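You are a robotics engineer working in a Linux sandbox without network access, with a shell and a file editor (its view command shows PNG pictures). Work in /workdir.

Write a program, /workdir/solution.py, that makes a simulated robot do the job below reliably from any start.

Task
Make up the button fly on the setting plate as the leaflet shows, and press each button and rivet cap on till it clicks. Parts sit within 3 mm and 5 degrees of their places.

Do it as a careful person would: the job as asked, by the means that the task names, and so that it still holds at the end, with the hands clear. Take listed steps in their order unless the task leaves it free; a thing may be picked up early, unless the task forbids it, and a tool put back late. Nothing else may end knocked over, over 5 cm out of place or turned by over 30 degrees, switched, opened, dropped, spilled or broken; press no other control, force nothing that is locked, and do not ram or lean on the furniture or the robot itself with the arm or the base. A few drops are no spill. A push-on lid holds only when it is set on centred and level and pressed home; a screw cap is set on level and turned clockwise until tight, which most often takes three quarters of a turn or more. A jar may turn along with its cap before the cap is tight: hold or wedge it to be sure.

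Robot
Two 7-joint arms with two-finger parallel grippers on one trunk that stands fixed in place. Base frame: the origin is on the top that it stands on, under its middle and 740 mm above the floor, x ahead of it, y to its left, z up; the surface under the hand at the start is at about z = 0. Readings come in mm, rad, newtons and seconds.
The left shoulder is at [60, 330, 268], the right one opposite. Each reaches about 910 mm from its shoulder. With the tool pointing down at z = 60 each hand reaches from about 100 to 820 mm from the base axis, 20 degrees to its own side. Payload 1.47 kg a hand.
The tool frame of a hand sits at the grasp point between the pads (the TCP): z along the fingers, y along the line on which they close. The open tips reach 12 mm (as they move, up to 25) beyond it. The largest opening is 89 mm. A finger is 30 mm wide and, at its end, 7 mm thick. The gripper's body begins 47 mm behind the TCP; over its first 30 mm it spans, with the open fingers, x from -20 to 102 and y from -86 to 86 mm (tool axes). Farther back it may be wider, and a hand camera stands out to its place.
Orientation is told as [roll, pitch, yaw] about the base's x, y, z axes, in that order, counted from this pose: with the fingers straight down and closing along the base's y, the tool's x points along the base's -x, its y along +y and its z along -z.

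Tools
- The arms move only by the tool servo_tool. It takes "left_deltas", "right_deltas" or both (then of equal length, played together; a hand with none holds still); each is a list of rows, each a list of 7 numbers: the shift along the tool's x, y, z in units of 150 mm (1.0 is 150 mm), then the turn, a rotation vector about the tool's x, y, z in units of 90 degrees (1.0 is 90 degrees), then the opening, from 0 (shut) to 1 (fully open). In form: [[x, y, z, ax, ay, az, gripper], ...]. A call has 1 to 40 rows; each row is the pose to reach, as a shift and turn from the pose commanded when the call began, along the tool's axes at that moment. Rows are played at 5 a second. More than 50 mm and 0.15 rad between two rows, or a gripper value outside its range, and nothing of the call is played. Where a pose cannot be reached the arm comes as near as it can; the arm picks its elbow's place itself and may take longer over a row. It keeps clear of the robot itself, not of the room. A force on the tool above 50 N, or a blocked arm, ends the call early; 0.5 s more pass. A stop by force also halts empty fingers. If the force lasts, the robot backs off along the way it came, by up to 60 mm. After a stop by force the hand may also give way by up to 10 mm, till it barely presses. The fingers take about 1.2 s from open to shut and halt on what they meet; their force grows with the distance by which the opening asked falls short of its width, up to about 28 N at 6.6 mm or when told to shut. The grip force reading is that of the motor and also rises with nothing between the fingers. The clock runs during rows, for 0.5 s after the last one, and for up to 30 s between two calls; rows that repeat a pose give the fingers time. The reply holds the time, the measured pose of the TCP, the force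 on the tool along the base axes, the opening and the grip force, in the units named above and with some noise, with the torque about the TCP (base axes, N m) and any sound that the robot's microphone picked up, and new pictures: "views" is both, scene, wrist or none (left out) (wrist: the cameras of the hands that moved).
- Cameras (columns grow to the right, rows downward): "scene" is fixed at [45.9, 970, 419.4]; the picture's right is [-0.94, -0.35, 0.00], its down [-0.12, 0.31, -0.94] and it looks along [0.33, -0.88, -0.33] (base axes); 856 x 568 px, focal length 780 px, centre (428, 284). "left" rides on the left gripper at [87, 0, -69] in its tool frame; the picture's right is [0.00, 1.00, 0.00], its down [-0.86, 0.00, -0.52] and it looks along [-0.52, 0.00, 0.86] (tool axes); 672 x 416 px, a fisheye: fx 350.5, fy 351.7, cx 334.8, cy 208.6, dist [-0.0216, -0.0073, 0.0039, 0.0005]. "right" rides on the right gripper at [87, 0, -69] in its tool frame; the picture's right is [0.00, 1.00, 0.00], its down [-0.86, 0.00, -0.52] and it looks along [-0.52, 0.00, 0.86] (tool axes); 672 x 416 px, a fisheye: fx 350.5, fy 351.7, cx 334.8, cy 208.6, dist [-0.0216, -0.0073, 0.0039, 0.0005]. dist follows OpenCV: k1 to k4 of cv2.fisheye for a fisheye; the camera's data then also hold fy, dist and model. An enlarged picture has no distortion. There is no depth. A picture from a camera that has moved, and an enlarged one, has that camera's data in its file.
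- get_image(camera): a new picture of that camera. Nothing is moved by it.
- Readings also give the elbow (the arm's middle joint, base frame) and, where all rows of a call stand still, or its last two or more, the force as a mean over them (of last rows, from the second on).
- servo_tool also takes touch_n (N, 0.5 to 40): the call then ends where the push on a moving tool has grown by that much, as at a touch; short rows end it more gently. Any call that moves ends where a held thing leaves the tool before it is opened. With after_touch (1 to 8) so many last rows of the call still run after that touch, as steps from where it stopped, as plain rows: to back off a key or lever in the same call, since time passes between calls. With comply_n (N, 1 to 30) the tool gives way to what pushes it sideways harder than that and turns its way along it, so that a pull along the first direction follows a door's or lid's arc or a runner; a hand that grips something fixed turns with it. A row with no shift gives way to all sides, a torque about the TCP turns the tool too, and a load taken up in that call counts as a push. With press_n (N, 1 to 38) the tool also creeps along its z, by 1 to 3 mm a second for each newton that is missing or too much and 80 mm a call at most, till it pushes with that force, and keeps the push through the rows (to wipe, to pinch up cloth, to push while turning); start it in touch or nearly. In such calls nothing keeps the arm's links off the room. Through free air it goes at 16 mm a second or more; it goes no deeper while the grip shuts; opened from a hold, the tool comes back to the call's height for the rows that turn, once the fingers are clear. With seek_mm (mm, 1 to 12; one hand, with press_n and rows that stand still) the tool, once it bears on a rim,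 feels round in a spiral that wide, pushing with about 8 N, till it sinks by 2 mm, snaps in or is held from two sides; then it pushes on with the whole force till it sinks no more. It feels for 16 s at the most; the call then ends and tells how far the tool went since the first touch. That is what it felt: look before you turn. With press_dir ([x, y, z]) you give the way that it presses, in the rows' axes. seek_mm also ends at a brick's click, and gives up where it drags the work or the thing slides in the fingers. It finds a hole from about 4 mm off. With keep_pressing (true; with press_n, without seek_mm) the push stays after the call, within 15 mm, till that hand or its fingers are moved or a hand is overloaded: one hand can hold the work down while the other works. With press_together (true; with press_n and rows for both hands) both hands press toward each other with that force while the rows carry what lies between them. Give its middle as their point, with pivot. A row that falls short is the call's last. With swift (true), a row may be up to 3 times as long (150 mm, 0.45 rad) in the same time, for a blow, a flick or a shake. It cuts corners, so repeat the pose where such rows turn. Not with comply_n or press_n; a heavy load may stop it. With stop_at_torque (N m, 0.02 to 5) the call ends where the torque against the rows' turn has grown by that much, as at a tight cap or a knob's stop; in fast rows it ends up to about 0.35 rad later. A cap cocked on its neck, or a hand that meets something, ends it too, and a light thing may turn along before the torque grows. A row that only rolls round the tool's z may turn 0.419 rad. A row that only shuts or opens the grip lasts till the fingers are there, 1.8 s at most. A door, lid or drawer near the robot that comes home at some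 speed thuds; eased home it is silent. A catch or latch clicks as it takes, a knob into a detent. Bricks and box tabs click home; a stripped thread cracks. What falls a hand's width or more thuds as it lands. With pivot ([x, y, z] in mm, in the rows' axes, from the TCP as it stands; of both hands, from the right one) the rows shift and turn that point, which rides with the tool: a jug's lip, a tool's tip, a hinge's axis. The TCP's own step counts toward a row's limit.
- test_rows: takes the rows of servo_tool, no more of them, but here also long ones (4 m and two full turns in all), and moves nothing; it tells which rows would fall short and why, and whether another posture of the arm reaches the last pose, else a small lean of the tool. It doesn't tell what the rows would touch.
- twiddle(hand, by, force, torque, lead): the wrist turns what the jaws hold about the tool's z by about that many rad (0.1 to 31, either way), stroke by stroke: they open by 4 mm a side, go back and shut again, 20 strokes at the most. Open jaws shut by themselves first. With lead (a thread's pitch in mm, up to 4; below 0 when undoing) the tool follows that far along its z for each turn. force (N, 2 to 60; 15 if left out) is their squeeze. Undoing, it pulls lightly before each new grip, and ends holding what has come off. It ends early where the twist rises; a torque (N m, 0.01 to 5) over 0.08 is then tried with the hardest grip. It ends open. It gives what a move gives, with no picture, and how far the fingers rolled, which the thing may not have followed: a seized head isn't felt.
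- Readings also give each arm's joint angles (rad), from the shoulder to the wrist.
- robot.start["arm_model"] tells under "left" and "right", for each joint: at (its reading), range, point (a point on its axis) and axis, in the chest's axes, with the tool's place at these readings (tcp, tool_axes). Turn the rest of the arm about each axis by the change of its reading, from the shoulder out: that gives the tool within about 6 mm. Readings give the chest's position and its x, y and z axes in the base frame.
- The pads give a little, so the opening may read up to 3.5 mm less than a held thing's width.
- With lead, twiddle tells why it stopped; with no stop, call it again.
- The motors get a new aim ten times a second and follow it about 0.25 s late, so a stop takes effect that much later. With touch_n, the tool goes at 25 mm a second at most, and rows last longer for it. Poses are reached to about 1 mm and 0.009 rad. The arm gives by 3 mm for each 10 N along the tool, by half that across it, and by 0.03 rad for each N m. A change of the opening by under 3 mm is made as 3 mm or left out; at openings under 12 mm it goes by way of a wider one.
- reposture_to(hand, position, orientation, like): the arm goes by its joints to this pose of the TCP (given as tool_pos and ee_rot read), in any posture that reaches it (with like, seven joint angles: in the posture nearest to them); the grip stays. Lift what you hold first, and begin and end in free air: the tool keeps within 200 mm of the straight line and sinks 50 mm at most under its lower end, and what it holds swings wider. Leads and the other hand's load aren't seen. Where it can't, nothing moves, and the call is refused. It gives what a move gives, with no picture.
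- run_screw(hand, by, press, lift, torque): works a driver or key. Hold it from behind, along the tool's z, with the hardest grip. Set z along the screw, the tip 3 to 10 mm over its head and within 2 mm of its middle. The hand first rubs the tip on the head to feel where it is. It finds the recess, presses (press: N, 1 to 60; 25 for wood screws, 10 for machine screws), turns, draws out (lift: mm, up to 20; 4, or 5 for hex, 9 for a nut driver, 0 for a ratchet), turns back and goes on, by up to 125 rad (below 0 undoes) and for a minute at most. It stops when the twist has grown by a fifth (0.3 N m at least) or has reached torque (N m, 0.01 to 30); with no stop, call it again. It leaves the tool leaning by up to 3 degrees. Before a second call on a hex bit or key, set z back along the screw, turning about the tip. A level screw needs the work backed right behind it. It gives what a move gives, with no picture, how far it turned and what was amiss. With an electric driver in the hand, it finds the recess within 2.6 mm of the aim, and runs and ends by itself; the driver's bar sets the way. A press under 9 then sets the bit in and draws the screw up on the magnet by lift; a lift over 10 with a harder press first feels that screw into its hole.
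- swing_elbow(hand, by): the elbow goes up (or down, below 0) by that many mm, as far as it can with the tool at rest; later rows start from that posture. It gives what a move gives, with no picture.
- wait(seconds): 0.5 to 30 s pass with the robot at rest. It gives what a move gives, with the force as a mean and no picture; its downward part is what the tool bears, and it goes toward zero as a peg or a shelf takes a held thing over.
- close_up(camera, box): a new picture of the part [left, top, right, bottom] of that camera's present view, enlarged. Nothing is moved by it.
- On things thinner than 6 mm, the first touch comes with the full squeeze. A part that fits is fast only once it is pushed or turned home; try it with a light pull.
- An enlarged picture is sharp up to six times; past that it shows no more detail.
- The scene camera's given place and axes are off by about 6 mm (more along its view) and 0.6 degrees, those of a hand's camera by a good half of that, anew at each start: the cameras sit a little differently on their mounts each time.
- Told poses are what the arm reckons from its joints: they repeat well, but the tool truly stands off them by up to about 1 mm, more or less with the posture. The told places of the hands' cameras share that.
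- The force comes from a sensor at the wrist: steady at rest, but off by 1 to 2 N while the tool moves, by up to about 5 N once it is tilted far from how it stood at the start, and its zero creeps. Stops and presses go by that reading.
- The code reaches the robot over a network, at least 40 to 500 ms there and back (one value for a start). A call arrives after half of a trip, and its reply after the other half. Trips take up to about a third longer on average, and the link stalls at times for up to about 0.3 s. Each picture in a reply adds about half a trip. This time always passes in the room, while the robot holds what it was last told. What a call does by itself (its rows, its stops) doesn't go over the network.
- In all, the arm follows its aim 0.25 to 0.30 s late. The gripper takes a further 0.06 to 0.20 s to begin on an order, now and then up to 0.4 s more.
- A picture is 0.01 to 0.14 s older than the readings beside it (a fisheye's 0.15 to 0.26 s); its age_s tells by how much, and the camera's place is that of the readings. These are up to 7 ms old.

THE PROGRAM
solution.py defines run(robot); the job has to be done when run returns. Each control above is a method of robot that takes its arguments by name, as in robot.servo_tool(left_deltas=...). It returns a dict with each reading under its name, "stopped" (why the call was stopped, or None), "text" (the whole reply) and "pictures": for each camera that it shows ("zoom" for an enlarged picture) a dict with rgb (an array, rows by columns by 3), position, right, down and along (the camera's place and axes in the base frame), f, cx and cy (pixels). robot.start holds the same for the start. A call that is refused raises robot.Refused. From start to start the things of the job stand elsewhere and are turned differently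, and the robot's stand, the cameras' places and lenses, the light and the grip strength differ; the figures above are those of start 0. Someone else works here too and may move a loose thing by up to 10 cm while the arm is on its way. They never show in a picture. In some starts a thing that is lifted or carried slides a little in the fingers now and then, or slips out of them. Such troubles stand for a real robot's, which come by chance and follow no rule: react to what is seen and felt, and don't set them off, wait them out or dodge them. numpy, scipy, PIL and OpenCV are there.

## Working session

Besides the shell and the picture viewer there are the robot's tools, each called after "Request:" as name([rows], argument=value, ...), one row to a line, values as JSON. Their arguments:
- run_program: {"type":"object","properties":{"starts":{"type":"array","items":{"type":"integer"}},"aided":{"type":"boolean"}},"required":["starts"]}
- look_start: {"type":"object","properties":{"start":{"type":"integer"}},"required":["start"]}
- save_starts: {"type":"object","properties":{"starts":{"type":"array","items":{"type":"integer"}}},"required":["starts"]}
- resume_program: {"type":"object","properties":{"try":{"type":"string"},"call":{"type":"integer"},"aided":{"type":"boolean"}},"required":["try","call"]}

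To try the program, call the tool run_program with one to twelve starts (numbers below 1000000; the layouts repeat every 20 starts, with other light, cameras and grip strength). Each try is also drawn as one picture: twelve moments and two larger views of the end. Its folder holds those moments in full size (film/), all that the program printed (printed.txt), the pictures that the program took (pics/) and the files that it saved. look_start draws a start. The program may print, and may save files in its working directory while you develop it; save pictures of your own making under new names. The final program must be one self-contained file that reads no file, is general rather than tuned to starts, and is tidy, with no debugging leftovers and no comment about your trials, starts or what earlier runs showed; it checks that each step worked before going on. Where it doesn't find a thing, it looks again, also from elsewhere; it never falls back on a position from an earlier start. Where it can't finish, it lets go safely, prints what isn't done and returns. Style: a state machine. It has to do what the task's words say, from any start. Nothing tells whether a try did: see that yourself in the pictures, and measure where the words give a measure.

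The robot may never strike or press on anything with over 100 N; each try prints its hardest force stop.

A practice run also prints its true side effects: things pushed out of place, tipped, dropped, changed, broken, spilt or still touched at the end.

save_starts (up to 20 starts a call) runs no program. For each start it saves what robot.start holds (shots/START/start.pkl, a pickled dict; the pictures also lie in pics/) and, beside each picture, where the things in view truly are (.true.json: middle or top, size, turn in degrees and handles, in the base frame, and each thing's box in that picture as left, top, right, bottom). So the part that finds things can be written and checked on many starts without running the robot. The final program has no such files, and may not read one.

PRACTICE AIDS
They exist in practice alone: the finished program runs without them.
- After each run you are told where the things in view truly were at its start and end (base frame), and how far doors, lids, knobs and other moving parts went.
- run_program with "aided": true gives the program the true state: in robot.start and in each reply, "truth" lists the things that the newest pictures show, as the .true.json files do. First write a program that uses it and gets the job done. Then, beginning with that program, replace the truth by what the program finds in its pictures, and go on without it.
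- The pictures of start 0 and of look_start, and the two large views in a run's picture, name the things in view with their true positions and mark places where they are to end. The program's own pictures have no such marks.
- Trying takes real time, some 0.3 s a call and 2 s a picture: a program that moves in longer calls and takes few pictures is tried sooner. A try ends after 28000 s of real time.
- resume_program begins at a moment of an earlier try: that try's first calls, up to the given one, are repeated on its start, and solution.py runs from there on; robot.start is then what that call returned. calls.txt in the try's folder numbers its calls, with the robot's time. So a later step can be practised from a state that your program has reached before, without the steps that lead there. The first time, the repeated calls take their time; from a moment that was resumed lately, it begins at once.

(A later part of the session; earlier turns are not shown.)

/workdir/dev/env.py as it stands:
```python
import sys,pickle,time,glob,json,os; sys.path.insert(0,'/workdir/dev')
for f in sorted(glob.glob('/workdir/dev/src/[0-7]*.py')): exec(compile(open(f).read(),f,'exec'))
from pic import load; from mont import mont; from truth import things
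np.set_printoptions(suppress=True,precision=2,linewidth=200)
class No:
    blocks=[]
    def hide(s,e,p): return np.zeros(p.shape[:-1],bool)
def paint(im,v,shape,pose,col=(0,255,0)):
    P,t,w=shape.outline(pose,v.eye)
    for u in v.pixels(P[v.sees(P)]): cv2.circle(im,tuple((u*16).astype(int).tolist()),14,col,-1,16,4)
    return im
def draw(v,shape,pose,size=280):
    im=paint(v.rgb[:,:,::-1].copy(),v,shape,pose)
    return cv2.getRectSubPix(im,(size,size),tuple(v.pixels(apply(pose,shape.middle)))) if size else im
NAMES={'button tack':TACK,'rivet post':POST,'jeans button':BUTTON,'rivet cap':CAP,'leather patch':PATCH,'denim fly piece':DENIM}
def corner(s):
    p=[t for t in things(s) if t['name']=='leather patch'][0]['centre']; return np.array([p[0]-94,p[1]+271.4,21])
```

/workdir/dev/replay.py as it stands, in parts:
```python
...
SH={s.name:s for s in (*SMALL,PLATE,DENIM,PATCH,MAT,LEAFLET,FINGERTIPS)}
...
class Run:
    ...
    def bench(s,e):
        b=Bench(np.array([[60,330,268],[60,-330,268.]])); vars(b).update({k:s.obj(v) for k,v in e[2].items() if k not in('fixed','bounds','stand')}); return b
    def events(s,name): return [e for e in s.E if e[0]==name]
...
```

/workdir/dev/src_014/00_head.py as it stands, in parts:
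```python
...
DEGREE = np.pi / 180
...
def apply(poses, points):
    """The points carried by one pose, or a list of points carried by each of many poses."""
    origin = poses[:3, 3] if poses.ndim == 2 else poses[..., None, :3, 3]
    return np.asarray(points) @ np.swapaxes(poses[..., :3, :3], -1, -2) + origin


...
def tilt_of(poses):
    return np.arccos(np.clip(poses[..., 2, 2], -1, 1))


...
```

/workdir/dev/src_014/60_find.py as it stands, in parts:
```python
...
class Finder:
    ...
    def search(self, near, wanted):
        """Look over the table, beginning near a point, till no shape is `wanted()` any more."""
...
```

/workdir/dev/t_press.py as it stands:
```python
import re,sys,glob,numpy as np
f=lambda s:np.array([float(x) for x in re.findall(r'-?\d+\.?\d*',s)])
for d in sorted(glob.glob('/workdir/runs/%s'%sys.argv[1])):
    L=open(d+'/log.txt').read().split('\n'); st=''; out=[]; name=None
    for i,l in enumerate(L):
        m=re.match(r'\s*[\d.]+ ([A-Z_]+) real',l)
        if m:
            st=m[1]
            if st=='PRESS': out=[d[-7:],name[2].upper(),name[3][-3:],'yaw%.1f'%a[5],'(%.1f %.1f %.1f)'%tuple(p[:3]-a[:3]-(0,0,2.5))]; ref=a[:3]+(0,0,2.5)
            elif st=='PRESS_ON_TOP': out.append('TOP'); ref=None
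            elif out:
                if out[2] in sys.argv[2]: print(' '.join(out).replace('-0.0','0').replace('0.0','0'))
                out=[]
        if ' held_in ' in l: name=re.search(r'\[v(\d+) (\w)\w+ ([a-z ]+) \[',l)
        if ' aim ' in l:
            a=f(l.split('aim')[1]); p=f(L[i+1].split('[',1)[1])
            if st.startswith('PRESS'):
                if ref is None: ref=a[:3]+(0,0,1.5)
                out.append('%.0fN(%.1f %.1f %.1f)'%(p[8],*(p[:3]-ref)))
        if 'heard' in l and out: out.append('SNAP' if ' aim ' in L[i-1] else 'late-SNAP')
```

```bash
cd /workdir/dev; cat src/20_vision.py
```

```text
# --------------------------------------------------------------------------------------------
# Seeing
# --------------------------------------------------------------------------------------------

def pixels_of(lens, rays):
    """Where rays in a camera's own axes (right, down, along) show in its picture."""
    if lens.get("model") == "fisheye":
        off_axis = length(rays[..., :2]) + 1e-9
        angle = np.arctan2(off_axis, rays[..., 2])
        scale = angle * np.polyval(np.append(1, lens["dist"])[::-1], angle ** 2) / off_axis
    else:
        scale = 1 / np.maximum(rays[..., 2], 1e-3)
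    focal = (lens["f"], lens.get("fy") or lens["f"])
    return rays[..., :2] * scale[..., None] * focal + (lens["cx"], lens["cy"])


class View:
    """A picture, the camera's pose, and the solids that may hide things in it.

    Colours are kept as logarithms (brightness, red over green, green over blue), so that
    differences between them do not depend on the light.
    """

    def __init__(self, picture, camera, screens):
        self.lens = {key: picture.get(key) for key in ("model", "dist", "f", "fy", "cx", "cy")}
        self.camera, self.eye, self.screens = camera, camera[:3, 3], screens
        red, green, blue = np.log(np.asarray(picture["rgb"], np.float32) + 14).transpose(2, 0, 1)
        self.colours = np.dstack([(red + green + blue) / 3, red - green, green - blue])

    def pixels(self, points):
        return pixels_of(self.lens, apply(inverse(self.camera), points))

    def grain(self, point):
        """The size of a pixel at this point."""
        return length(point - self.eye) / self.lens["f"]

    def frames(self, points, margin=2):
        """Whether the points fall in the picture, short of a fisheye's dark corners."""
        pixels = self.pixels(points)
        size = np.array(self.colours.shape[1::-1])
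        return (((pixels >= margin) & (pixels < size - margin)).all(axis=-1)
                & (unit(points - self.eye) @ self.camera[:3, 2] > 0.55))

    def sees(self, points, margin=2):
        return self.frames(points, margin) & ~self.screens.hide(self.eye, points)

    def sample(self, points, blur):
        """The colours at a two-dimensional array of points, blurred by so many pixels."""
        pixels = self.pixels(points).astype(np.float32)
        size = np.array(self.colours.shape[1::-1])
        low = np.clip(pixels.min(axis=(0, 1)) - 3 * blur - 1, 0, size - 2).astype(int)
        high = np.clip(pixels.max(axis=(0, 1)) + 3 * blur + 2, low + 2, size).astype(int)
        crop = cv2.GaussianBlur(self.colours[low[1]:high[1], low[0]:high[0]], (0, 0), blur)
        return cv2.remap(crop, pixels - low.astype(np.float32), None, cv2.INTER_LINEAR,
                         borderMode=cv2.BORDER_REPLICATE)

    def edge_field(self, points):
        """On a square grid of points: how clear an edge is (0 to 1) and, as the complex
        number's angle, twice the angle at which it runs."""
        middle = points.mean(axis=(0, 1))
        stride = length(points[1, 0] - points[0, 0]) / self.grain(middle)
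        first, second = np.gradient(self.sample(points, max(0.6, stride / 2)), axis=(0, 1))
        energy = (first ** 2 + second ** 2).sum(axis=2) + (0.03 * min(1, stride)) ** 2
        return (-((first + 1j * second) ** 2).sum(axis=2) / energy).astype(np.complex64)

    def edge_gaps(self, points, normals, window):
        """How far along its normal each point is from an edge nearby that runs the same way,
        and how sure that is."""
        grain = self.grain(points.mean(axis=0))
        blur = max(0.7, 0.07 / grain, window / grain / 6)
        step = blur * grain * 0.7
        offsets = spread(3 * window + 2 * step, step)
        lines = points[:, None] + offsets[:, None] * normals[:, None]
        aside = 1.5 * step * unit(np.cross(normals, points - self.eye))[:, None]
        left, right = np.split(self.sample(np.vstack([lines + aside, lines - aside]), blur), 2)
        colours = (left + right) / 2
        slope = length(colours[:, 2:] - colours[:, :-2])
        before, here, after = slope[:, :-2], slope[:, 1:-1], slope[:, 2:]
        bend = np.minimum(before - 2 * here + after, -1e-6)
        gaps = offsets[2:-2] + step * np.clip((before - after) / (2 * bend), -1, 1)
        askew = length(left - right)[:, 2:-2] / (here + 1e-6)
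        near = np.exp(-0.5 * (gaps / window) ** 2 - 2 * askew ** 2) * (here > before) * (here >= after)
        votes = (near * here) ** 2
        gap = (votes * gaps).sum(axis=1) / (votes.sum(axis=1) + 1e-12)
        faint = 0.012 + 2 * np.quantile(slope, 0.25)
        return gap, (near * here ** 2 / (here ** 2 + min(faint, 0.04) ** 2)).max(axis=1)


class Match:
    """A fitted pose, the share of the outline found in the last view, and the weight of all
    the outline that was found less that of the outline that was missed."""

    def __init__(self, shape, pose, share, evidence):
        self.shape, self.pose, self.share, self.evidence = shape, pose, share, evidence
        self.middle = apply(pose, shape.middle)


def fit(shape, pose, views, slack, capture, axes=np.eye(3), slips=()):
    """Draw a shape's outline onto the edges in the views, from up to `capture` mm away.

    slack: how far the pose may be off along and about each of the axes;
    slips: how each earlier view shows it shifted against the last one, which gives the pose.
    """
    errors = np.append(np.zeros(6), slips)
    prior = np.diag(np.append(slack, np.ones(len(errors) - 6)) ** -2.0)
    for window in np.append(np.geomspace(capture, 0.2, 7), [0.2] * 3):
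        pivot = apply(pose, shape.middle)
        matrix, vector, evidence = prior.copy(), -prior @ errors, 0.0
        for k, view in enumerate(views):
            own = slice(6 + 3 * k, 9 + 3 * k)
            offset = np.zeros(3) if k == len(views) - 1 else errors[own]
            points, tangents, weights = shape.outline(pose, view.eye)
            seen = view.sees(points + offset)
            if seen.sum() < 6:
                share = 0.0
                continue
            points, weights = points[seen], weights[seen]
            normals = unit(np.cross(points - view.eye, tangents[seen]))
            width = max(window, view.grain(pivot))
            gaps, trust = view.edge_gaps(points + offset, normals, width)
            rows = np.zeros((len(points), len(errors)))
            rows[:, :3], rows[:, 3:6] = normals @ axes, np.cross(points - pivot, normals) @ axes
            if k < len(views) - 1:
                rows[:, own] = normals
            weighted = rows.T * (weights * trust / width ** 2)
            matrix += weighted @ rows
            vector += weighted @ gaps
            share = weights @ trust / weights.sum()
            evidence += weights @ (trust - 0.4) / len(views)
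        change = np.linalg.solve(matrix, vector)
        errors += change
        pose = nudged(pose, axes @ change[:3], axes @ change[3:6], pivot)
    return Match(shape, pose, share, evidence)


def stoutest(matches):
    return max(matches, key=lambda match: match.evidence)


def fit_among(shape, poses, view, slack, capture, axes=np.eye(3)):
    """The best of the fits that begin at these poses."""
    return stoutest(fit(shape, pose, [view], slack, capture, axes) for pose in poses)


def clarity(shape, pose, view):
    """How much of a small part's silhouette shows as an edge; what is hidden counts as poor."""
    points, tangents, weights = shape.outline(pose, view.eye)
    points, tangents = points[weights == 1], tangents[weights == 1]
    _, trust = view.edge_gaps(points, unit(np.cross(points - view.eye, tangents)), 0.45)
    return np.where(view.sees(points), trust, 0.4).mean()


def directions(count):
    """So many directions spread evenly over the sphere."""
    z, angle = np.linspace(1, -1, count), np.arange(count) * np.pi * (3 - np.sqrt(5))
    return np.stack([np.sqrt(1 - z ** 2) * np.cos(angle), np.sqrt(1 - z ** 2) * np.sin(angle), z], 1)


def guess_turned(shape, axes, point, views, level):
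    """The likeliest poses of a small part near a point, resting on a surface at this level,
    each with the slips of the earlier views."""
    step, span = 0.5, 26
    ticks = spread(span * step + 12, step)
    fields = []
    for view in views:
        plane = along(unit(view.eye - point))[:3, :2]
        field = view.edge_field(point + grid(ticks, ticks)[..., :2] @ plane.T)
        windows = np.lib.stride_tricks.sliding_window_view(field, (2 * span + 1,) * 2)
        fields.append((view.eye, plane, windows))
    around, guesses = grid(spread(8, step), spread(8, step)), []
    leeway = (length(grid(spread(2, step), spread(2, step))) < 2.1).astype(np.uint8)
    for axis in axes:
        pose = shift(point) @ along(axis) @ shift(-shape.middle)
        offsets, scores = around + UP * (level - lowest(pose, shape.cloud)), []
        for eye, plane, windows in fields:
            points, tangents, weights = shape.outline(pose, eye)
            cells = np.rint((points - point) @ plane / step).astype(int) + len(windows) // 2
            kernel = (unit(tangents @ plane) @ (1, -1j)) ** 2 * weights / np.sqrt(weights.sum())
            match = np.tensordot(kernel.astype(np.complex64), windows[tuple(cells.T)], 1).real
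            places = np.clip(np.rint(offsets @ plane / step).astype(int), -span, span) + span
            scores.append(match[places[..., 0], places[..., 1]])
        total = scores.pop() + sum(cv2.dilate(score, leeway) for score in scores)
        best = offsets[total == total.max()][0]
        near = length(offsets - best) < 2.1
        slips = [offsets[near][score[near].argmax()] - best for score in scores]
        guesses.append((total.max(), shift(best) @ pose, slips))
    unlike = []
    for _, pose, slips in sorted(guesses, key=lambda guess: -guess[0]):
        if all(pose[:3, 2] @ other[:3, 2] < 0.93 for other, _ in unlike):
            unlike.append((pose, slips))
    return unlike[:5]


def guess_holed(shape, point, half, view):
    """The level pose, at the point's height, in which a flat thing's holes show best."""
    step = 0.7
    points = point + grid(spread(half, step), spread(half, step))
    field = view.edge_field(points)
    spokes = grid(spread(12, step), spread(12, step)) @ (1, 1j, 0)
    ring = sum(np.exp(-((abs(spokes) - radius) / step) ** 2) for radius in shape.radii[0])
    kernel = (-np.exp(2j * np.angle(spokes)) * ring / ring.sum()).astype(np.complex64)
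    match = cv2.filter2D(field.real, -1, kernel.real) + cv2.filter2D(field.imag, -1, kernel.imag)
    peaks = match == cv2.dilate(match, np.ones((15, 15)))
    centres = points[peaks][np.argsort(-match[peaks])[:12]]
    poses = (shift(centres)[:, None, None] @ turn("z", full_turn(360))[:, None]
             @ shift(-shape.holes)).reshape(-1, 4, 4)
    cells = np.rint((apply(poses, shape.holes) - points[0, 0])[..., :2] / step).astype(int)
    cells = np.clip(cells, 0, len(points) - 1)
    lenient = match + cv2.dilate(match, np.ones((7, 7)))
    return poses[lenient[cells[..., 0], cells[..., 1]].sum(axis=1).argmax()]


def clearest(shape, poses, view):
    """Of these poses of a large thing, the one in which its outline shows best."""
    points, normals = shape.points[shape.rim], np.cross(shape.tangents[shape.rim], UP)
    inside, outside = (view.sample(apply(poses, points + side * normals), 1) for side in (-1.5, 1.5))
    contrast = np.minimum(length(inside - outside), 0.25) * view.frames(apply(poses, points))
    return poses[contrast.sum(axis=1).argmax()]


def line_kernel(angle, size):
    kernel = np.zeros((size, size), np.uint8)
    reach = np.rint(size // 2 * np.array([np.cos(angle), np.sin(angle)])).astype(int)
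    return cv2.line(kernel, (size // 2 - reach).tolist(), (size // 2 + reach).tolist(), 1)


def find_spots(view, points):
    """Small compact marks on a 1 mm grid of points, as (strength, point)."""
    colours = view.sample(points, 0.9)
    kernels = [line_kernel(angle, 31) for angle in full_turn(12) / 2]
    standing_out = np.zeros_like(colours)
    for signed in (colours, -colours):
        ground = np.max([cv2.morphologyEx(signed, cv2.MORPH_OPEN, k) for k in kernels], axis=0)
        standing_out += signed - ground
    strength = cv2.GaussianBlur(length(standing_out), (0, 0), 3)
    strength -= cv2.GaussianBlur(np.minimum(strength, 2 * np.median(strength)), (0, 0), 15)
    peaks = (strength == cv2.dilate(strength, np.ones((15, 15)))) & (strength > 0.05)
    return list(zip(strength[peaks], points[peaks]))


def metal_at(view, point):
    """What a small part at this point is made of, by its colour against its surroundings."""
    offsets = grid(spread(24, 0.5), spread(24, 0.5))
    colours = view.sample(point + offsets, 1.5)
    colours -= np.median(colours[length(offsets) > 14], axis=0)
    _, red, yellow = colours[length(offsets) < 8].T
    if np.mean((yellow > 0.5) & (yellow > 1.8 * red)) > 0.25:
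        return "brass"
    return "copper" if np.mean((red > 0.4) & (red > yellow)) > 0.06 else "steel"


def find_swatches(view, points, shape):
    """The middles of the areas, on a 1 mm grid, that have the denim's or the patch's colour."""
    colours = view.sample(points, 1.5)
    light, red, yellow = (colours - np.median(view.colours[::4, ::4], axis=(0, 1))).transpose(2, 0, 1)
    if shape is DENIM:
        mask = (yellow < -0.3) & (light < -0.3)
    else:
        mask = (red > 0.28) & (red > 0.7 * yellow)
    mask = cv2.morphologyEx(mask.astype(np.uint8), cv2.MORPH_CLOSE, np.ones((9, 9)))
    mask = cv2.morphologyEx(mask, cv2.MORPH_OPEN, np.ones((19, 19)))
    count, labels = cv2.connectedComponents(mask)
    middles = [points[labels == label].mean(axis=0) for label in range(1, count)]
    return [middle for middle in middles if view.sees(middle + 12 * UP, margin=12)]
```

```bash
cd /workdir/dev; cat > t_42.py <<'E'
exec(open('/workdir/dev/replay.py').read())
for d in sorted(glob.glob('/workdir/runs/01[234]_start*')):
    try: r=Run(os.path.basename(d))
    except Exception as ex: print(d,ex); continue
    es=r.events('identify_flat')
    b=r.bench(r.E[-1])
    print(os.path.basename(d),'rests',len(b.rests),[ (e[3][1][:5],round(apply(e[3][2],SH[e[3][1]].middle)[2],1),round(tilt_of(e[3][2])/DEGREE,1),round(e[3][3],2)) for e in es[:6]])
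E
python t_42.py
```

```text
012_start25 rests 5 [('denim', np.float64(27.0), np.float64(0.0), np.float64(0.65)), ('leath', np.float64(24.0), np.float64(0.0), np.float64(0.72))]
012_start26 rests 3 [('denim', np.float64(27.0), np.float64(0.0), np.float64(0.75)), ('leath', np.float64(12.5), np.float64(4.3), np.float64(0.77)), ('denim', np.float64(27.0), np.float64(0.0), np.float64(0.8)), ('leath', np.float64(24.0), np.float64(0.0), np.float64(0.68)), ('leath', np.float64(22.9), np.float64(1.5), np.float64(0.85))]
012_start28 rests 3 [('denim', np.float64(27.0), np.float64(0.0), np.float64(0.78)), ('leath', np.float64(19.6), np.float64(0.4), np.float64(0.89))]
012_start29 rests 5 [('denim', np.float64(27.0), np.float64(0.0), np.float64(0.82)), ('leath', np.float64(24.0), np.float64(0.0), np.float64(0.82)), ('denim', np.float64(27.0), np.float64(0.0), np.float64(0.8)), ('leath', np.float64(23.1), np.float64(1.0), np.float64(0.82))]
012_start31 rests 5 [('denim', np.float64(27.0), np.float64(0.0), np.float64(0.57)), ('leath', np.float64(24.0), np.float64(0.0), np.float64(0.71)), ('denim', np.float64(27.0), np.float64(0.0), np.float64(0.64)), ('leath', np.float64(22.8), np.float64(1.9), np.float64(0.78))]
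012_start35 rests 5 [('denim', np.float64(27.0), np.float64(0.0), np.float64(0.54)), ('leath', np.float64(24.0), np.float64(0.0), np.float64(0.64)), ('denim', np.float64(27.0), np.float64(0.0), np.float64(0.55)), ('leath', np.float64(22.6), np.float64(2.1), np.float64(0.78))]
012_start36 rests 5 [('denim', np.float64(27.0), np.float64(0.0), np.float64(0.74)), ('leath', np.float64(24.0), np.float64(0.0), np.float64(0.75))]
012_start40 rests 5 [('denim', np.float64(27.0), np.float64(0.0), np.float64(0.64)), ('leath', np.float64(24.0), np.float64(0.0), np.float64(0.78)), ('denim', np.float64(27.0), np.float64(0.0), np.float64(0.75)), ('leath', np.float64(23.1), np.float64(1.4), np.float64(0.78))]
012_start41 rests 5 [('denim', np.float64(27.0), np.float64(0.0), np.float64(0.65)), ('leath', np.float64(24.0), np.float64(0.0), np.float64(0.71)), ('denim', np.float64(27.0), np.float64(0.0), np.float64(0.65)), ('leath', np.float64(23.0), np.float64(1.2), np.float64(0.79))]
012_start43 rests 5 [('denim', np.float64(27.0), np.float64(0.0), np.float64(0.68)), ('leath', np.float64(24.0), np.float64(0.0), np.float64(0.71)), ('denim', np.float64(27.0), np.float64(0.0), np.float64(0.79)), ('leath', np.float64(23.2), np.float64(1.8), np.float64(0.81))]
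012_start58 rests 3 [('denim', np.float64(27.0), np.float64(0.0), np.float64(0.69)), ('leath', np.float64(19.7), np.float64(0.5), np.float64(0.89)), ('denim', np.float64(27.0), np.float64(0.0), np.float64(0.87)), ('leath', np.float64(23.0), np.float64(0.0), np.float64(0.75))]
012_start59 rests 5 [('denim', np.float64(27.0), np.float64(0.0), np.float64(0.76)), ('leath', np.float64(24.0), np.float64(0.0), np.float64(0.75)), ('denim', np.float64(27.0), np.float64(0.0), np.float64(0.8)), ('leath', np.float64(22.9), np.float64(1.0), np.float64(0.76))]
013_start24 rests 5 [('leath', np.float64(24.0), np.float64(0.0), np.float64(0.83)), ('denim', np.float64(27.0), np.float64(0.0), np.float64(0.19)), ('denim', np.float64(27.0), np.float64(0.0), np.float64(0.77)), ('denim', np.float64(27.0), np.float64(0.0), np.float64(0.73)), ('leath', np.float64(23.1), np.float64(0.9), np.float64(0.76))]
013_start32 rests 0 []
013_start37 rests 0 []
013_start38 rests 5 [('leath', np.float64(24.0), np.float64(0.0), np.float64(0.79)), ('denim', np.float64(27.0), np.float64(0.0), np.float64(0.86)), ('denim', np.float64(27.0), np.float64(0.0), np.float64(0.81)), ('leath', np.float64(24.0), np.float64(0.0), np.float64(0.59))]
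013_start45 rests 0 []
013_start47 rests 0 []
013_start48 rests 0 []
013_start51 rests 5 [('leath', np.float64(24.0), np.float64(0.0), np.float64(0.74)), ('denim', np.float64(27.0), np.float64(0.0), np.float64(0.24)), ('denim', np.float64(27.0), np.float64(0.0), np.float64(0.71)), ('denim', np.float64(27.0), np.float64(0.0), np.float64(0.64)), ('denim', np.float64(25.0), np.float64(0.0), np.float64(0.64)), ('denim', np.float64(25.0), np.float64(0.0), np.float64(0.57))]
013_start54 rests 0 []
013_start55 rests 5 [('leath', np.float64(24.0), np.float64(0.0), np.float64(0.88)), ('denim', np.float64(27.0), np.float64(0.0), np.float64(0.19)), ('denim', np.float64(27.0), np.float64(0.0), np.float64(0.8)), ('denim', np.float64(27.0), np.float64(0.0), np.float64(0.84)), ('leath', np.float64(23.3), np.float64(1.5), np.float64(0.83))]
013_start56 rests 5 [('leath', np.float64(24.0), np.float64(0.0), np.float64(0.83)), ('denim', np.float64(27.0), np.float64(0.0), np.float64(0.16)), ('denim', np.float64(27.0), np.float64(0.0), np.float64(0.86)), ('denim', np.float64(27.0), np.float64(0.0), np.float64(0.8)), ('leath', np.float64(24.0), np.float64(0.0), np.float64(0.7))]
013_start60 rests 0 []
014_start32 rests 5 [('denim', np.float64(27.0), np.float64(0.0), np.float64(0.64)), ('leath', np.float64(24.0), np.float64(0.0), np.float64(0.8)), ('denim', np.float64(27.0), np.float64(0.0), np.float64(0.81)), ('leath', np.float64(24.0), np.float64(0.0), np.float64(0.69)), ('leath', np.float64(24.0), np.float64(0.0), np.float64(0.71)), ('leath', np.float64(24.0), np.float64(0.0), np.float64(0.66))]
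014_start37 rests 5 [('denim', np.float64(27.0), np.float64(0.0), np.float64(0.71)), ('leath', np.float64(24.0), np.float64(0.0), np.float64(0.69)), ('denim', np.float64(27.0), np.float64(0.0), np.float64(0.79)), ('leath', np.float64(22.7), np.float64(2.1), np.float64(0.79))]
014_start42 rests 3 [('denim', np.float64(27.0), np.float64(0.0), np.float64(0.53)), ('leath', np.float64(19.7), np.float64(0.3), np.float64(0.85)), ('denim', np.float64(27.0), np.float64(0.0), np.float64(0.58)), ('leath', np.float64(23.0), np.float64(0.0), np.float64(0.8))]
014_start45 rests 5 [('denim', np.float64(27.0), np.float64(0.0), np.float64(0.72)), ('leath', np.float64(24.0), np.float64(0.0), np.float64(0.68)), ('denim', np.float64(27.0), np.float64(0.0), np.float64(0.8)), ('leath', np.float64(23.2), np.float64(1.8), np.float64(0.85)), ('leath', np.float64(23.3), np.float64(1.6), np.float64(0.85))]
014_start46 rests 5 [('denim', np.float64(27.0), np.float64(0.0), np.float64(0.53)), ('leath', np.float64(24.0), np.float64(0.0), np.float64(0.68)), ('denim', np.float64(27.0), np.float64(0.0), np.float64(0.56)), ('leath', np.float64(22.8), np.float64(1.5), np.float64(0.84))]
014_start47 rests 5 [('denim', np.float64(27.0), np.float64(0.0), np.float64(0.65)), ('leath', np.float64(24.0), np.float64(0.0), np.float64(0.73)), ('denim', np.float64(27.0), np.float64(0.0), np.float64(0.81)), ('leath', np.float64(24.0), np.float64(0.0), np.float64(0.64))]
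014_start48 rests 5 [('denim', np.float64(27.0), np.float64(0.0), np.float64(0.84)), ('leath', np.float64(24.0), np.float64(0.0), np.float64(0.72)), ('denim', np.float64(27.0), np.float64(0.0), np.float64(0.85)), ('leath', np.float64(24.0), np.float64(0.0), np.float64(0.63))]
014_start49 rests 5 [('denim', np.float64(27.0), np.float64(0.0), np.float64(0.66)), ('leath', np.float64(24.0), np.float64(0.0), np.float64(0.75)), ('denim', np.float64(27.0), np.float64(0.0), np.float64(0.7)), ('leath', np.float64(23.0), np.float64(1.2), np.float64(0.8))]
014_start50 rests 3 [('denim', np.float64(27.0), np.float64(0.0), np.float64(0.57)), ('leath', np.float64(20.2), np.float64(0.8), np.float64(0.82)), ('denim', np.float64(27.0), np.float64(0.0), np.float64(0.58)), ('leath', np.float64(23.0), np.float64(0.0), np.float64(0.66)), ('leath', np.float64(22.3), np.float64(1.3), np.float64(0.76))]
014_start53 rests 3 [('denim', np.float64(27.0), np.float64(0.0), np.float64(0.65)), ('leath', np.float64(13.2), np.float64(4.4), np.float64(0.76)), ('denim', np.float64(27.0), np.float64(0.0), np.float64(0.68)), ('leath', np.float64(22.4), np.float64(8.1), np.float64(0.76)), ('leath', np.float64(23.5), np.float64(0.0), np.float64(0.63))]
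014_start54 rests 5 [('denim', np.float64(27.0), np.float64(0.0), np.float64(0.58)), ('leath', np.float64(24.0), np.float64(0.0), np.float64(0.72)), ('denim', np.float64(27.0), np.float64(0.0), np.float64(0.66)), ('leath', np.float64(23.0), np.float64(1.1), np.float64(0.79))]
014_start60 rests 5 [('denim', np.float64(27.0), np.float64(0.0), np.float64(0.65)), ('leath', np.float64(24.0), np.float64(0.0), np.float64(0.72)), ('denim', np.float64(27.0), np.float64(0.0), np.float64(0.7)), ('leath', np.float64(22.8), np.float64(1.2), np.float64(0.76))]
```

```bash
cd /workdir/runs/014_start32; grep -n "passed its limit" log.txt | head; n=$(grep -n "passed its limit" log.txt | head -1 | cut -d: -f1); sed -n "$((n-45)),$((n+10))p" log.txt | cut -c1-230
```

```text
462: 416.5         #268 servo_ right [250.4  232.3   51.62] rot [0.005, -0.011, -1.571] F [-0.2, 0.9, 4.6] w 68.3 stopped in row 17 (right hand): the force on the tool passed its limit at 170 N (the readings are from after t
463: 416.5   SETBACK lower stopped in row 17 (right hand): the force on the tool passed its limit at 170 N (the readings are from after the stop); the commanded pose is now the measured one
 372.1         #245 repost left [314.91 172.73  73.92] rot [0.0, -0.002, -1.571] F [0.0, -0.1, -0.3] w 41.9  q [ 0.58 -0.27 -0.03  2.83 -0.01  0.58  2.13] dq 0.03
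 372.1 ALIGN real 645
 373.6         #246 servo_ left [315.11 172.73  93.12] rot [0.0, -0.002, -1.569] F [-0.2, -0.1, -0.2] w 41.9 
 373.6      held_in [v85 left denim [57.25 -0.   19.64] z[-0. -0. -1.]] -> [56.89  0.07 21.15] z[ 0.014  0.009 -1.   ] (0.9s)
 373.6 LOWER real 649
 373.6           aim [314.68 173.25  65.37] [0.009, 0.014, -1.572]
 377.2         #248 servo_ left [314.91 173.23  65.32] rot [0.009, 0.014, -1.569] F [-0.2, -0.2, -0.1] w 41.9 
 377.2           aim [314.68 173.25  61.37] [0.009, 0.014, -1.572]
 378.2         #249 servo_ left [314.71 173.23  61.42] rot [0.01, 0.014, -1.578] F [-0.2, -0.2, -0.2] w 41.9 
 378.2           aim [314.68 173.25  57.37] [0.009, 0.014, -1.572]
 379.1         #250 servo_ left [314.71 173.53  57.22] rot [0.011, 0.014, -1.569] F [0.0, -0.1, 0.1] w 41.9 
 379.1           aim [314.68 173.25  42.87] [0.009, 0.014, -1.572]
 383.4         #251 servo_ left [314.71 173.33  45.72] rot [0.009, 0.008, -1.571] F [-0.2, -0.2, 0.4] w 41.9 stopped in row 19 (left hand): the force on the tool changed by as much as was asked; the commanded pose now l
 384.6         #252 servo_ left [314.61 173.33  45.72] rot [0.009, 0.008, -1.571] F [-0.1, -0.1, 0.1] w 55.1 
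 386.1         #253 servo_ left [314.11 173.33  72.42] rot [0.011, 0.007, -1.571] F [-0.3, -0.1, -0.1] w 55.1 
 386.1 CHECK real 669
 386.1      is_seated [v86 seat] -> True (0.1s)
 386.1 TICK_OFF real 671
 386.1 CHOOSE real 671
 386.1      _best_grip [[leather patch[410.2  -38.95  24.  ]/0]] -> grip(right leather patch[410.2  -38.95  24.  ]/0 direct=True w=68 cost=5.3 lean=0 inhand=[ 0.   -0.   14.93] z[ 0. -0. -1.]) (0.1s)
 386.1 APPROACH real 671
 388.7         #255 repost left [499.81 487.23 398.72] rot [0.014, 0.097, -0.626] F [-0.3, 0.1, -0.1] w 55.1  q [ 0.81  0.09 -1.17  1.5  -0.    1.65  2.15] dq 0.05
 390.9         #256 repost right [409.6  -38.6  119.82] rot [-0.004, 0.0, 0.0] F [-0.8, -0.7, -0.3] w 13.9  q [ 0.73  0.1  -0.04  2.25  0.    0.79 -2.45] dq 0.04
 392.9         #257 servo_ right [410.   -38.9  120.32] rot [-0.004, 0.0, 0.0] F [-0.8, -1.0, -0.4] w 81.2 
 392.9      identify_flat [leather patch [410.2  -38.95  24.  ] v87] -> leather patch[409.8  -39.5   23.99]/0 s=0.69 e=51 (0.2s)
 392.9      refit [leather patch[410.2  -38.95  24.  ]/0 v87] -> True (0.2s)
 392.9      _best_grip [[leather patch[409.8  -39.5   23.99]/0]] -> grip(right leather patch[409.8  -39.5   23.99]/0 direct=True w=68 cost=1.1 lean=0 inhand=[ 0.   -0.   14.93] z[ 0. -0. -1.]) (0.1s)
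 392.9 PICK real 677
 392.9           aim [409.8  -39.5   38.92] [-0.0, 0.0, -0.002]
 398.9         #259 servo_ right [410.1  -39.4   38.92] rot [-0.004, 0.0, 0.0] F [-0.9, -0.6, -0.6] w 81.2 
 400.8         #260 servo_ right [410.2  -39.4   39.12] rot [-0.004, 0.0, 0.0] F [-0.7, -0.7, -0.4] w 68.0 
 402.3         #261 servo_ right [409.6  -39.7   69.42] rot [-0.004, 0.0, 0.0] F [-0.8, -0.7, -1.1] w 68.0 
 402.3 CARRY real 690
 405.5         #262 repost right [249.6  230.5   68.62] rot [-0.002, 0.0, -1.574] F [-0.3, -0.3, -0.6] w 68.0  q [ 1.28  0.59 -0.04  1.7   0.03  0.85 -0.34] dq 0.04
 405.5 ALIGN real 696
 407.1         #263 servo_ right [249.   230.1   91.12] rot [-0.002, 0.0, -1.573] F [-0.4, -0.5, -1.0] w 68.0 
 407.1      held_in [v88 right leather patch [ 0.4  -0.   15.13] z[ 0. -0. -1.]] -> [ 0.03 -0.1  15.18] z[-0.019 -0.006 -1.   ] (0.6s)
 407.1 LOWER real 701
 407.1           aim [249.22 230.83  63.18] [-0.006, -0.019, -1.57]
 410.2         #265 servo_ right [249.   230.9   63.32] rot [-0.005, -0.019, -1.573] F [-0.7, -0.5, -0.5] w 68.0 
 410.2           aim [249.22 230.83  59.18] [-0.006, -0.019, -1.57]
 411.2         #266 servo_ right [249.3  230.8   58.62] rot [-0.005, -0.019, -1.573] F [-0.6, -0.7, -0.8] w 68.0 
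 411.2           aim [249.22 230.83  55.18] [-0.006, -0.019, -1.57]
 412.2         #267 servo_ right [249.3  230.7   55.42] rot [-0.005, -0.019, -1.564] F [-0.5, -0.4, -0.8] w 68.0 
 412.2           aim [249.22 230.83  40.68] [-0.006, -0.019, -1.57]
 416.5         #268 servo_ right [250.4  232.3   51.62] rot [0.005, -0.011, -1.571] F [-0.2, 0.9, 4.6] w 68.3 stopped in row 17 (right hand): the force on the tool passed its limit at 170 N (the readings are from after t
 416.5   SETBACK lower stopped in row 17 (right hand): the force on the tool passed its limit at 170 N (the readings are from after the stop); the commanded pose is now the measured one
 416.5 RECOVER real 719
 417.6         #269 wait right [250.   231.8   52.12] rot [0.0, -0.014, -1.573] F [0.0, 0.2, 2.4] w 68.3 
 418.6         #270 wait left [500.71 487.13 398.42] rot [0.014, 0.099, -0.627] F [-0.3, 0.0, 0.3] w 55.1 
 420.0         #271 servo_ right [249.7  231.    67.72] rot [-0.005, -0.019, -1.573] F [-0.6, -0.7, -0.7] w 68.3 
 420.0 SET_DOWN real 732
 421.9         #272 repost right [410.5  -39.8   70.02] rot [-0.009, -0.019, -3.138] F [-0.6, -0.1, -0.6] w 68.3  q [0.67 0.21 0.02 2.28 0.03 0.66 0.66] dq 0.02
 421.9           aim [410.47 -39.14  35.17] [-0.006, -0.019, -3.138]
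 425.4         #273 servo_ right [410.4  -39.1   39.72] rot [-0.009, -0.019, -3.135] F [-0.7, -0.8, -0.2] w 68.3 stopped in row 15 (right hand): the force on the tool changed by as much as was asked; the commanded pose now 
 426.6         #274 servo_ right [410.4  -39.1   39.62] rot [-0.009, -0.019, -3.135] F [-0.7, -0.8, -0.8] w 80.5 
```

```bash
cd /workdir/runs; grep -H -B4 "passed its limit" */log.txt | grep -v SETBACK | cut -c1-260 | head -60
```

```text
012_start35/log.txt- 836.9         #403 servo_ right [319.9  180.4   60.24] rot [0.0, 0.0, 2.622] F [0.8, 0.8, 2.6] w 0.0 
012_start35/log.txt- 836.9           aim [319.62 181.02  54.84] [0.006, -0.0, 2.622]
012_start35/log.txt- 839.0         #404 servo_ right [320.3  181.5   59.94] rot [-0.003, 0.001, 2.62] F [0.9, 0.1, 7.1] w 0.0 
012_start35/log.txt- 839.0           aim [318.66 179.54  46.29] [0.021, -0.002, 2.622]
012_start35/log.txt: 842.2         #405 servo_ right [322.   182.3   60.84] rot [0.004, 0.002, 2.618] F [1.0, -0.4, 3.0] w 0.0 stopped in row 11 (right hand): the force on the tool passed its limit at 68 N (the readings are from after th
--
012_start40/log.txt-  42.8 CALIBRATE real 47
012_start40/log.txt-  47.0         #26 repost right [ 527.2  -302.    397.94] rot [-0.096, -0.038, -0.759] F [-0.2, -0.1, -0.1] w 0.0  q [ 1.17  0.08 -1.11  1.5  -0.02  1.65 -2.33] dq 0.10
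012_start40/log.txt-  49.6         #27 repost left [237.1  98.6  74.4] rot [-0.002, -0.002, -0.002] F [0.1, 0.2, 0.0] w 0.0  q [ 0.92 -0.31 -0.01  2.86 -0.    0.59 -2.22] dq 0.01
012_start40/log.txt-  49.6           aim [236.91  99.65  40.74] [0.0, 0.0, 0.0]
012_start40/log.txt:  53.3         #28 servo_ left [237.5  98.5  45.8] rot [0.002, 0.002, 0.002] F [-0.1, -0.3, 1.1] w 0.0 stopped in row 15 (left hand): the force on the tool passed its limit at 50 N (the readings are from after the
--
014_start32/log.txt- 411.2         #266 servo_ right [249.3  230.8   58.62] rot [-0.005, -0.019, -1.573] F [-0.6, -0.7, -0.8] w 68.0 
014_start32/log.txt- 411.2           aim [249.22 230.83  55.18] [-0.006, -0.019, -1.57]
014_start32/log.txt- 412.2         #267 servo_ right [249.3  230.7   55.42] rot [-0.005, -0.019, -1.564] F [-0.5, -0.4, -0.8] w 68.0 
014_start32/log.txt- 412.2           aim [249.22 230.83  40.68] [-0.006, -0.019, -1.57]
014_start32/log.txt: 416.5         #268 servo_ right [250.4  232.3   51.62] rot [0.005, -0.011, -1.571] F [-0.2, 0.9, 4.6] w 68.3 stopped in row 17 (right hand): the force on the tool passed its limit at 170 N (the readings are from after t
```

```bash
cd /workdir/dev; cat > t_gap.py <<'E'
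import re,glob,sys,numpy as np,collections
G=collections.defaultdict(list)
for f in sorted(glob.glob('/workdir/runs/%s/log.txt'%sys.argv[1])):
    L=open(f).read().splitlines(); name=None; state=None
    for i,l in enumerate(L):
        m=re.search(r'-> grip\((\w+) ([a-z ]+)\[',l)
        if m: name=m.group(2); side=m.group(1)
        m=re.match(r'\s*[\d.]+ ([A-Z_]+) real',l)
        if m:
            if state in('LOWER','SET_DOWN') and last: G[(state,name)].append(last)
            state=m.group(1); last=None
        if state in('LOWER','SET_DOWN') and 'as much as was asked' in l and ' aim ' in L[i-1]:
            a=float(re.search(r'aim \[([^\]]+)\]',L[i-1]).group(1).split()[2]); z=float(re.search(r'\[([^\]]+)\]',l).group(1).split()[2])
            last=round(z-a-(2.5 if state=='LOWER' else 4),1)
for k,v in G.items(): print(k,len(v),np.quantile(v,[0,.05,.25,.5,.75,.95,1]).round(2), sorted(v) if len(v)<50 else '')
E
python t_gap.py '01[1234]*'; python t_press.py '014*' cap | head -60
```

```text
('LOWER', 'tack') 181 [-2.7 -0.4 -0.1  0.1  1.3  3.2  4. ] 
('SET_DOWN', 'tack') 21 [-0.4 -0.4 -0.2  0.1  1.2  2.   5.3] [-0.4, -0.4, -0.3, -0.3, -0.2, -0.2, -0.2, -0.1, -0.1, 0.1, 0.1, 0.2, 0.5, 0.5, 1.1, 1.2, 1.3, 1.4, 1.8, 2.0, 5.3]
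('LOWER', 'rivet post') 46 [-1.2  -0.4  -0.2  -0.1   0.2   1.27  1.5 ] [-1.2, -0.4, -0.4, -0.4, -0.3, -0.2, -0.2, -0.2, -0.2, -0.2, -0.2, -0.2, -0.2, -0.2, -0.2, -0.2, -0.2, -0.2, -0.2, -0.2, -0.1, -0.1, -0.1, -0.1, -0.1, -0.1, -0.1, -0.1, -0.1, -0.1, 0.1, 0.1, 0.1, 0.2, 0.2, 0.2, 0.2, 0.2, 0.2, 0.3, 0.5, 1.0, 1.2, 1.3, 1.4, 1.5]
('SET_DOWN', 'rivet post') 5 [0.3  0.3  0.3  0.4  0.4  2.96 3.6 ] [0.3, 0.3, 0.4, 0.4, 3.6]
('LOWER', 'denim') 30 [-0.1   0.49  1.    1.3   1.6  11.   11.2 ] [-0.1, 0.4, 0.6, 0.8, 0.9, 0.9, 1.0, 1.0, 1.0, 1.1, 1.2, 1.2, 1.2, 1.2, 1.3, 1.3, 1.4, 1.4, 1.5, 1.5, 1.6, 1.6, 1.6, 1.7, 1.8, 2.4, 10.6, 11.0, 11.0, 11.2]
('LOWER', 'leather patch') 52 [0.9  0.96 1.5  6.15 9.2  9.49 9.8 ] 
('LOWER', 'button') 122 [0.3 0.8 1.  1.2 1.3 1.5 8.3] 
('LOWER', 'rivet cap') 50 [-0.4   0.85  1.    1.1   1.2   6.    6.2 ] 
('SET_DOWN', 'button') 9 [-0.3  -0.22  0.2   0.4   0.5   6.56 10.6 ] [-0.3, -0.1, 0.2, 0.2, 0.4, 0.5, 0.5, 0.5, 10.6]
('SET_DOWN', 'rivet cap') 9 [-0.1 -0.1 -0.1  0.3  0.9  5.4  8.4] [-0.1, -0.1, -0.1, 0.2, 0.3, 0.5, 0.9, 0.9, 8.4]
('SET_DOWN', 'leather patch') 7 [-0.3  -0.27 -0.2   0.1   0.25  0.44  0.5 ] [-0.3, -0.2, -0.2, 0.1, 0.2, 0.3, 0.5]
start37 R cap yaw2.8 (-0.3 0.6 1.0) 5N(-0.4 0.3 0.7) 12N(-0.4 0.8 0.5) 16N(-0.2 1.2 0.2) 19N(-0.4 1.2 -1.9) 2N(-0.4 0.6 -1.2) late-SNAP TOP
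start37 R cap yaw2.9 (-0.2 0.7 1.1) 5N(-0.3 -0.1 0.6) 12N(0 0.1 0.3) 16N(0.5 0.5 0) 19N(0.7 0.5 -0.9) 23N(0.6 0.2 -2.5) 3N(0.2 0.3 -1.6) TOP 0N(0 0.4 -1.9) 0N(0.4 -0.9 -5.3) 0N(-0.1 0.8 -8.4) 1N(-0.5 -0.4 -11.2) 5N(0 -0.3 -11.7) 12N(-0.1 0.1 -12.2) 16N(0.4 0.3 -12.6) 20N(0.2 0.3 -13.0) 25N(0.1 0.2 -13.9) SNAP 3N(0.1 0 -12.7)
start45 R cap yaw-0.4 (0.4 0.4 1.0) 5N(0.7 0.4 0.9) 13N(0.8 0.6 0.8) 15N(0.7 0.9 0.7) 19N(1.0 0.9 0.2) 21N(1.0 0.5 -2.1) 0N(0.7 -0.1 -2.0) TOP 0N(0 -0.1 -1.8) -0N(0.2 -0.6 -5.6) -0N(0.2 1.1 -7.2) 1N(0.1 -0.1 -11.4) 5N(-0.6 -0.3 -11.7) 13N(-0.6 0.3 -12.6) 16N(-0.3 0.7 -12.7) 20N(0 0.5 -12.8) 24N(0.2 0.8 -13.5) SNAP 3N(-0.1 0.3 -12.7)
start45 R cap yaw-0.4 (0.2 0.2 1.2) 5N(-0.2 0.2 0.8) 12N(0.1 0.4 0.4) 16N(0.5 0.8 0.2) 18N(0 0.9 -2.1) 2N(-0.2 0.4 -1.6) TOP -0N(0.6 0.2 -2.0) -0N(-0.6 0.3 -4.8) -0N(0.8 -0.7 -8.5) 1N(-0.9 0.6 -11.3) 5N(-0.5 0.2 -11.8) 11N(-0.6 -0.1 -12.3) 16N(0.3 0.8 -12.2) 20N(0.1 0.6 -12.4) 24N(0.4 1.7 -12.7) 29N(0 1.0 -13.9) SNAP 3N(0.1 0.6 -12.8)
start46 R cap yaw2.8 (0.9 0.8 1.5) 5N(0.1 0.4 1.2) 11N(0.4 0.8 0.9) 15N(0.3 0.7 -0.4) SNAP 1N(0.2 0.1 0.3) TOP
start46 R cap yaw2.9 (0.4 0.3 1.3) 5N(0 0.5 0.9) 12N(0.1 0.5 0.7) 16N(0.2 0.8 0.5) 19N(0.5 0.8 -0.7) 22N(0.5 0.6 -2.1) 2N(0.1 0.1 -1.5) late-SNAP TOP
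start47 R cap yaw-0.3 (0.6 -0.7 1.2) 4N(0.3 -0.7 1.1) 13N(0.5 -0.3 1.0) 17N(0.4 0.3 0.8) 19N(0.3 0.2 -0.4) 23N(0.3 -0.1 -2.6) 1N(-0.1 -0.5 -2.2) TOP 0N(0.3 -0.4 -1.3) 0N(-0.8 0.3 -5.9) -0N(0.3 -0.5 -7.9) 1N(0 0.3 -11.1) 4N(0 0.8 -11.3) 12N(0.4 0.8 -11.6) 16N(0.5 1.4 -11.6) 20N(0.4 1.4 -12.7) SNAP 1N(0.1 0.4 -12.3)
start47 R cap yaw2.8 (0.7 0.6 1.1) 5N(0.2 -0.3 0.6) 11N(0.5 0 0.2) 16N(0.4 0.2 -0.9) SNAP 3N(0.5 0 -0.4) TOP
start48 R cap yaw-0.4 (-0.5 0.1 1.1) 5N(-0.6 0 0.7) 13N(-0.2 0.5 0.5) 18N(-0.1 0.7 0) 19N(-0.4 0.8 -1.1) 26N(-0.5 0.5 -2.4) 3N(-0.5 0.6 -1.4) TOP 0N(-0.4 0.1 -1.7) 1N(0.3 -0.2 -5.4) 0N(-0.7 0.8 -8.7) 1N(0.4 0 -11.3) 5N(0.2 -0.5 -11.7) 13N(0.8 0.1 -12.1) 16N(0.8 0.1 -12.2) 22N(0.7 0.8 -12.6) 24N(0.6 0.7 -12.9) 31N(0.6 0.7 -13.7) SNAP 3N(0.7 -0.1 -12.6)
start48 R cap yaw-0.4 (0.1 0.1 1.3) 6N(-0.7 -0.3 1.0) 13N(-0.3 0.3 0.5) 16N(-0.2 0.1 0.1) 20N(-0.1 -0.1 -2.0) 3N(-0.3 -0.5 -1.4) TOP 0N(0 0.7 -1.2) 1N(-0.2 -0.7 -6.0) 0N(0.2 0.6 -8.5) 2N(0.3 0.4 -11.3) 6N(-0.6 -0.3 -11.8) 13N(-0.4 -0.3 -12.2) 18N(0 0.1 -12.3) 22N(0.5 0.7 -12.6) 25N(0.8 0.8 -12.8) 28N(0.5 0.3 -13.5) SNAP 3N(-0.2 0.2 -12.8)
start49 R cap yaw-0.4 (0.5 0.3 1.0) 5N(-0.1 -0.2 0.6) 11N(-0.1 0.3 0.3) 16N(0.2 1.2 0) 19N(0 0.7 -2.4) 2N(-0.2 0.7 -1.6) late-SNAP TOP
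start49 R cap yaw-0.4 (0.4 0.3 1.1) 4N(0.4 0.3 0.7) 12N(0.5 0.4 0.3) 17N(0.4 0.8 0.2) 19N(0.2 1.2 -1.5) 2N(0.1 0.5 -0.9) TOP -0N(0 0.2 -1.4) -0N(-0.9 0 -5.7) -0N(0.5 -0.5 -8.5) 1N(0 0.7 -11.3) 4N(0.3 -0.1 -11.8) 11N(0.2 0.2 -12.2) 17N(0.4 1.0 -12.5) 19N(0.3 1.2 -12.6) 25N(0.7 1.9 -12.8) 26N(0.5 1.6 -13.6) SNAP 2N(0.1 0.7 -12.7)
start50 R cap yaw-0.4 (0.5 -0.2 1.2) 5N(-0.5 -0.9 1.0) 13N(0 0.4 0.3) 17N(0.3 0.9 0.2) 19N(0.2 0.9 -0.1) 22N(0.3 -0.1 -2.4) 1N(-0.3 -0.2 -1.5) TOP 0N(0.2 0.4 -0.7) 0N(-0.7 0 -6.0) 0N(0.5 -0.7 -8.7) 1N(0.1 0.7 -11.5) 4N(0 0.2 -11.9) 12N(0.2 0.7 -12.2) 16N(0.5 1.3 -12.6) 22N(0.5 1.3 -12.8) 24N(0.6 1.4 -13.7) SNAP 3N(0.2 0.6 -12.7)
start50 R cap yaw-0.4 (0.5 0.3 1.2) 5N(0 -0.2 0.8) 12N(0 -0.2 -0.7) SNAP 1N(-0.3 -0.2 -0.2) TOP
start53 L cap yaw1.2 (0.1 -0.1 1.1) 7N(-0.6 0.5 0.6) 10N(-0.5 0.3 -0.6) SNAP 2N(-0.2 0.4 -0.1) TOP
start53 R cap yaw2.7 (0.1 0.6 1.2) 5N(-0.1 0.1 0.8) 12N(0 0.4 0.6) 16N(0.1 0.8 0.4) 19N(-0.1 0.8 -1.6) SNAP 2N(-0.6 -0.2 -1.2) TOP
start54 R cap yaw-0.4 (0.3 0.4 1.0) 4N(0.4 0.2 0.5) 11N(0.5 0.4 -0.8) SNAP 1N(0.4 0.1 -0.4) TOP
start54 R cap yaw-0.3 (-0.2 -0.1 1.0) 4N(-0.3 -0.7 0.6) 12N(-0.2 -0.2 0.3) 17N(-0.4 0.1 0.1) 17N(-0.6 0.4 -1.5) 26N(-0.3 0.4 -1.9) 1N(-0.7 0.1 -1.1) TOP -0N(-0.4 0.1 -1.2) -0N(0 -0.1 -5.4) -1N(-0.2 0.2 -8.5) 0N(-0.2 0.5 -11.5) 4N(0 0 -12.0) 12N(0.2 0.2 -12.2) 16N(0.5 0.7 -12.4) 19N(0.5 0.5 -12.6) 23N(0.2 0.5 -13.6) SNAP 1N(0.3 -0.1 -12.8)
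start60 R cap yaw-0.3 (-0.5 -0.2 1.5) 5N(-0.2 -0.1 1.4) 13N(0.1 0.5 1.3) 16N(0.2 0.5 1.2) 19N(0 0.7 -0.5) 22N(0.3 0.3 -2.3) 0N(0 -0.5 -1.9) TOP 0N(0.2 0.2 -2.0) -0N(0.5 0.5 -5.4) -0N(-0.4 -0.5 -8.0) 0N(0.3 0 -11.1) 4N(0 -0.2 -11.2) 12N(0.1 0.5 -11.5) 15N(0.2 1.0 -11.6) 18N(0.2 0.3 -13.5) SNAP 2N(-0.3 0.1 -12.7)
start60 R cap yaw-0.2 (0.5 0.2 1.1) 4N(0.1 -0.3 0.7) 12N(0 0.2 0.4) 15N(0 0.2 0.4) 18N(-0.1 0.4 -1.2) SNAP 1N(-0.1 -0.1 -0.7) TOP
```

```bash
cd /workdir/dev; diff -r src src_014 && echo same; for d in /workdir/runs/01[1234]_start*; do b=$(basename $d); o=$(python t_gap.py $b | grep -E "LOWER', '(denim|leather)" | sed -E 's/\[[^]]*\] \[/[/' | tr '\n' ' '); [ -n "$o" ] && echo $b $o; done
```

```text
same
012_start26 ('LOWER', 'denim') 1 [1.6] ('LOWER', 'leather patch') 1 [1.2]
012_start29 ('LOWER', 'denim') 1 [1.2] ('LOWER', 'leather patch') 1 [0.9]
012_start31 ('LOWER', 'denim') 1 [1.6] ('LOWER', 'leather patch') 1 [1.6]
012_start35 ('LOWER', 'denim') 1 [1.7] ('LOWER', 'leather patch') 1 [2.0]
012_start40 ('LOWER', 'denim') 1 [1.5] ('LOWER', 'leather patch') 1 [0.9]
012_start41 ('LOWER', 'denim') 1 [1.0] ('LOWER', 'leather patch') 1 [1.3]
012_start43 ('LOWER', 'denim') 1 [1.0] ('LOWER', 'leather patch') 1 [1.9]
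012_start58 ('LOWER', 'denim') 1 [1.2] ('LOWER', 'leather patch') 1 [1.5]
012_start59 ('LOWER', 'denim') 1 [1.2] ('LOWER', 'leather patch') 1 [1.0]
013_start24 ('LOWER', 'denim') 1 [0.8] ('LOWER', 'leather patch') 1 [2.0]
013_start38 ('LOWER', 'denim') 1 [0.9] ('LOWER', 'leather patch') 1 [1.5]
013_start51 ('LOWER', 'denim') 1 [-0.1] ('LOWER', 'leather patch') 1 [1.5]
013_start55 ('LOWER', 'denim') 1 [1.3] ('LOWER', 'leather patch') 1 [2.0]
013_start56 ('LOWER', 'denim') 1 [1.2] ('LOWER', 'leather patch') 1 [1.1]
014_start32 ('LOWER', 'denim') 1 [0.4] ('LOWER', 'leather patch') 25 [8.4, 8.4, 8.5, 8.6, 8.6, 8.7, 8.8, 8.9, 8.9, 9.0, 9.2, 9.2, 9.2, 9.2, 9.2, 9.3, 9.3, 9.4, 9.4, 9.4, 9.4, 9.4, 9.6, 9.7, 9.8]
014_start37 ('LOWER', 'denim') 1 [1.3] ('LOWER', 'leather patch') 1 [0.9]
014_start42 ('LOWER', 'denim') 5 [2.4, 10.6, 11.0, 11.0, 11.2] ('LOWER', 'leather patch') 3 [1.8, 6.1, 6.2]
014_start45 ('LOWER', 'denim') 1 [1.4] ('LOWER', 'leather patch') 1 [1.4]
014_start46 ('LOWER', 'denim') 1 [1.5] ('LOWER', 'leather patch') 1 [1.4]
014_start47 ('LOWER', 'denim') 1 [1.6] ('LOWER', 'leather patch') 1 [1.9]
014_start48 ('LOWER', 'denim') 1 [1.1] ('LOWER', 'leather patch') 1 [2.0]
014_start49 ('LOWER', 'denim') 1 [1.0] ('LOWER', 'leather patch') 1 [1.8]
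014_start50 ('LOWER', 'denim') 1 [1.4] ('LOWER', 'leather patch') 1 [1.4]
014_start53 ('LOWER', 'denim') 1 [0.9] ('LOWER', 'leather patch') 1 [1.6]
014_start54 ('LOWER', 'denim') 1 [1.8] ('LOWER', 'leather patch') 1 [1.0]
014_start60 ('LOWER', 'denim') 1 [0.6] ('LOWER', 'leather patch') 1 [1.7]
```

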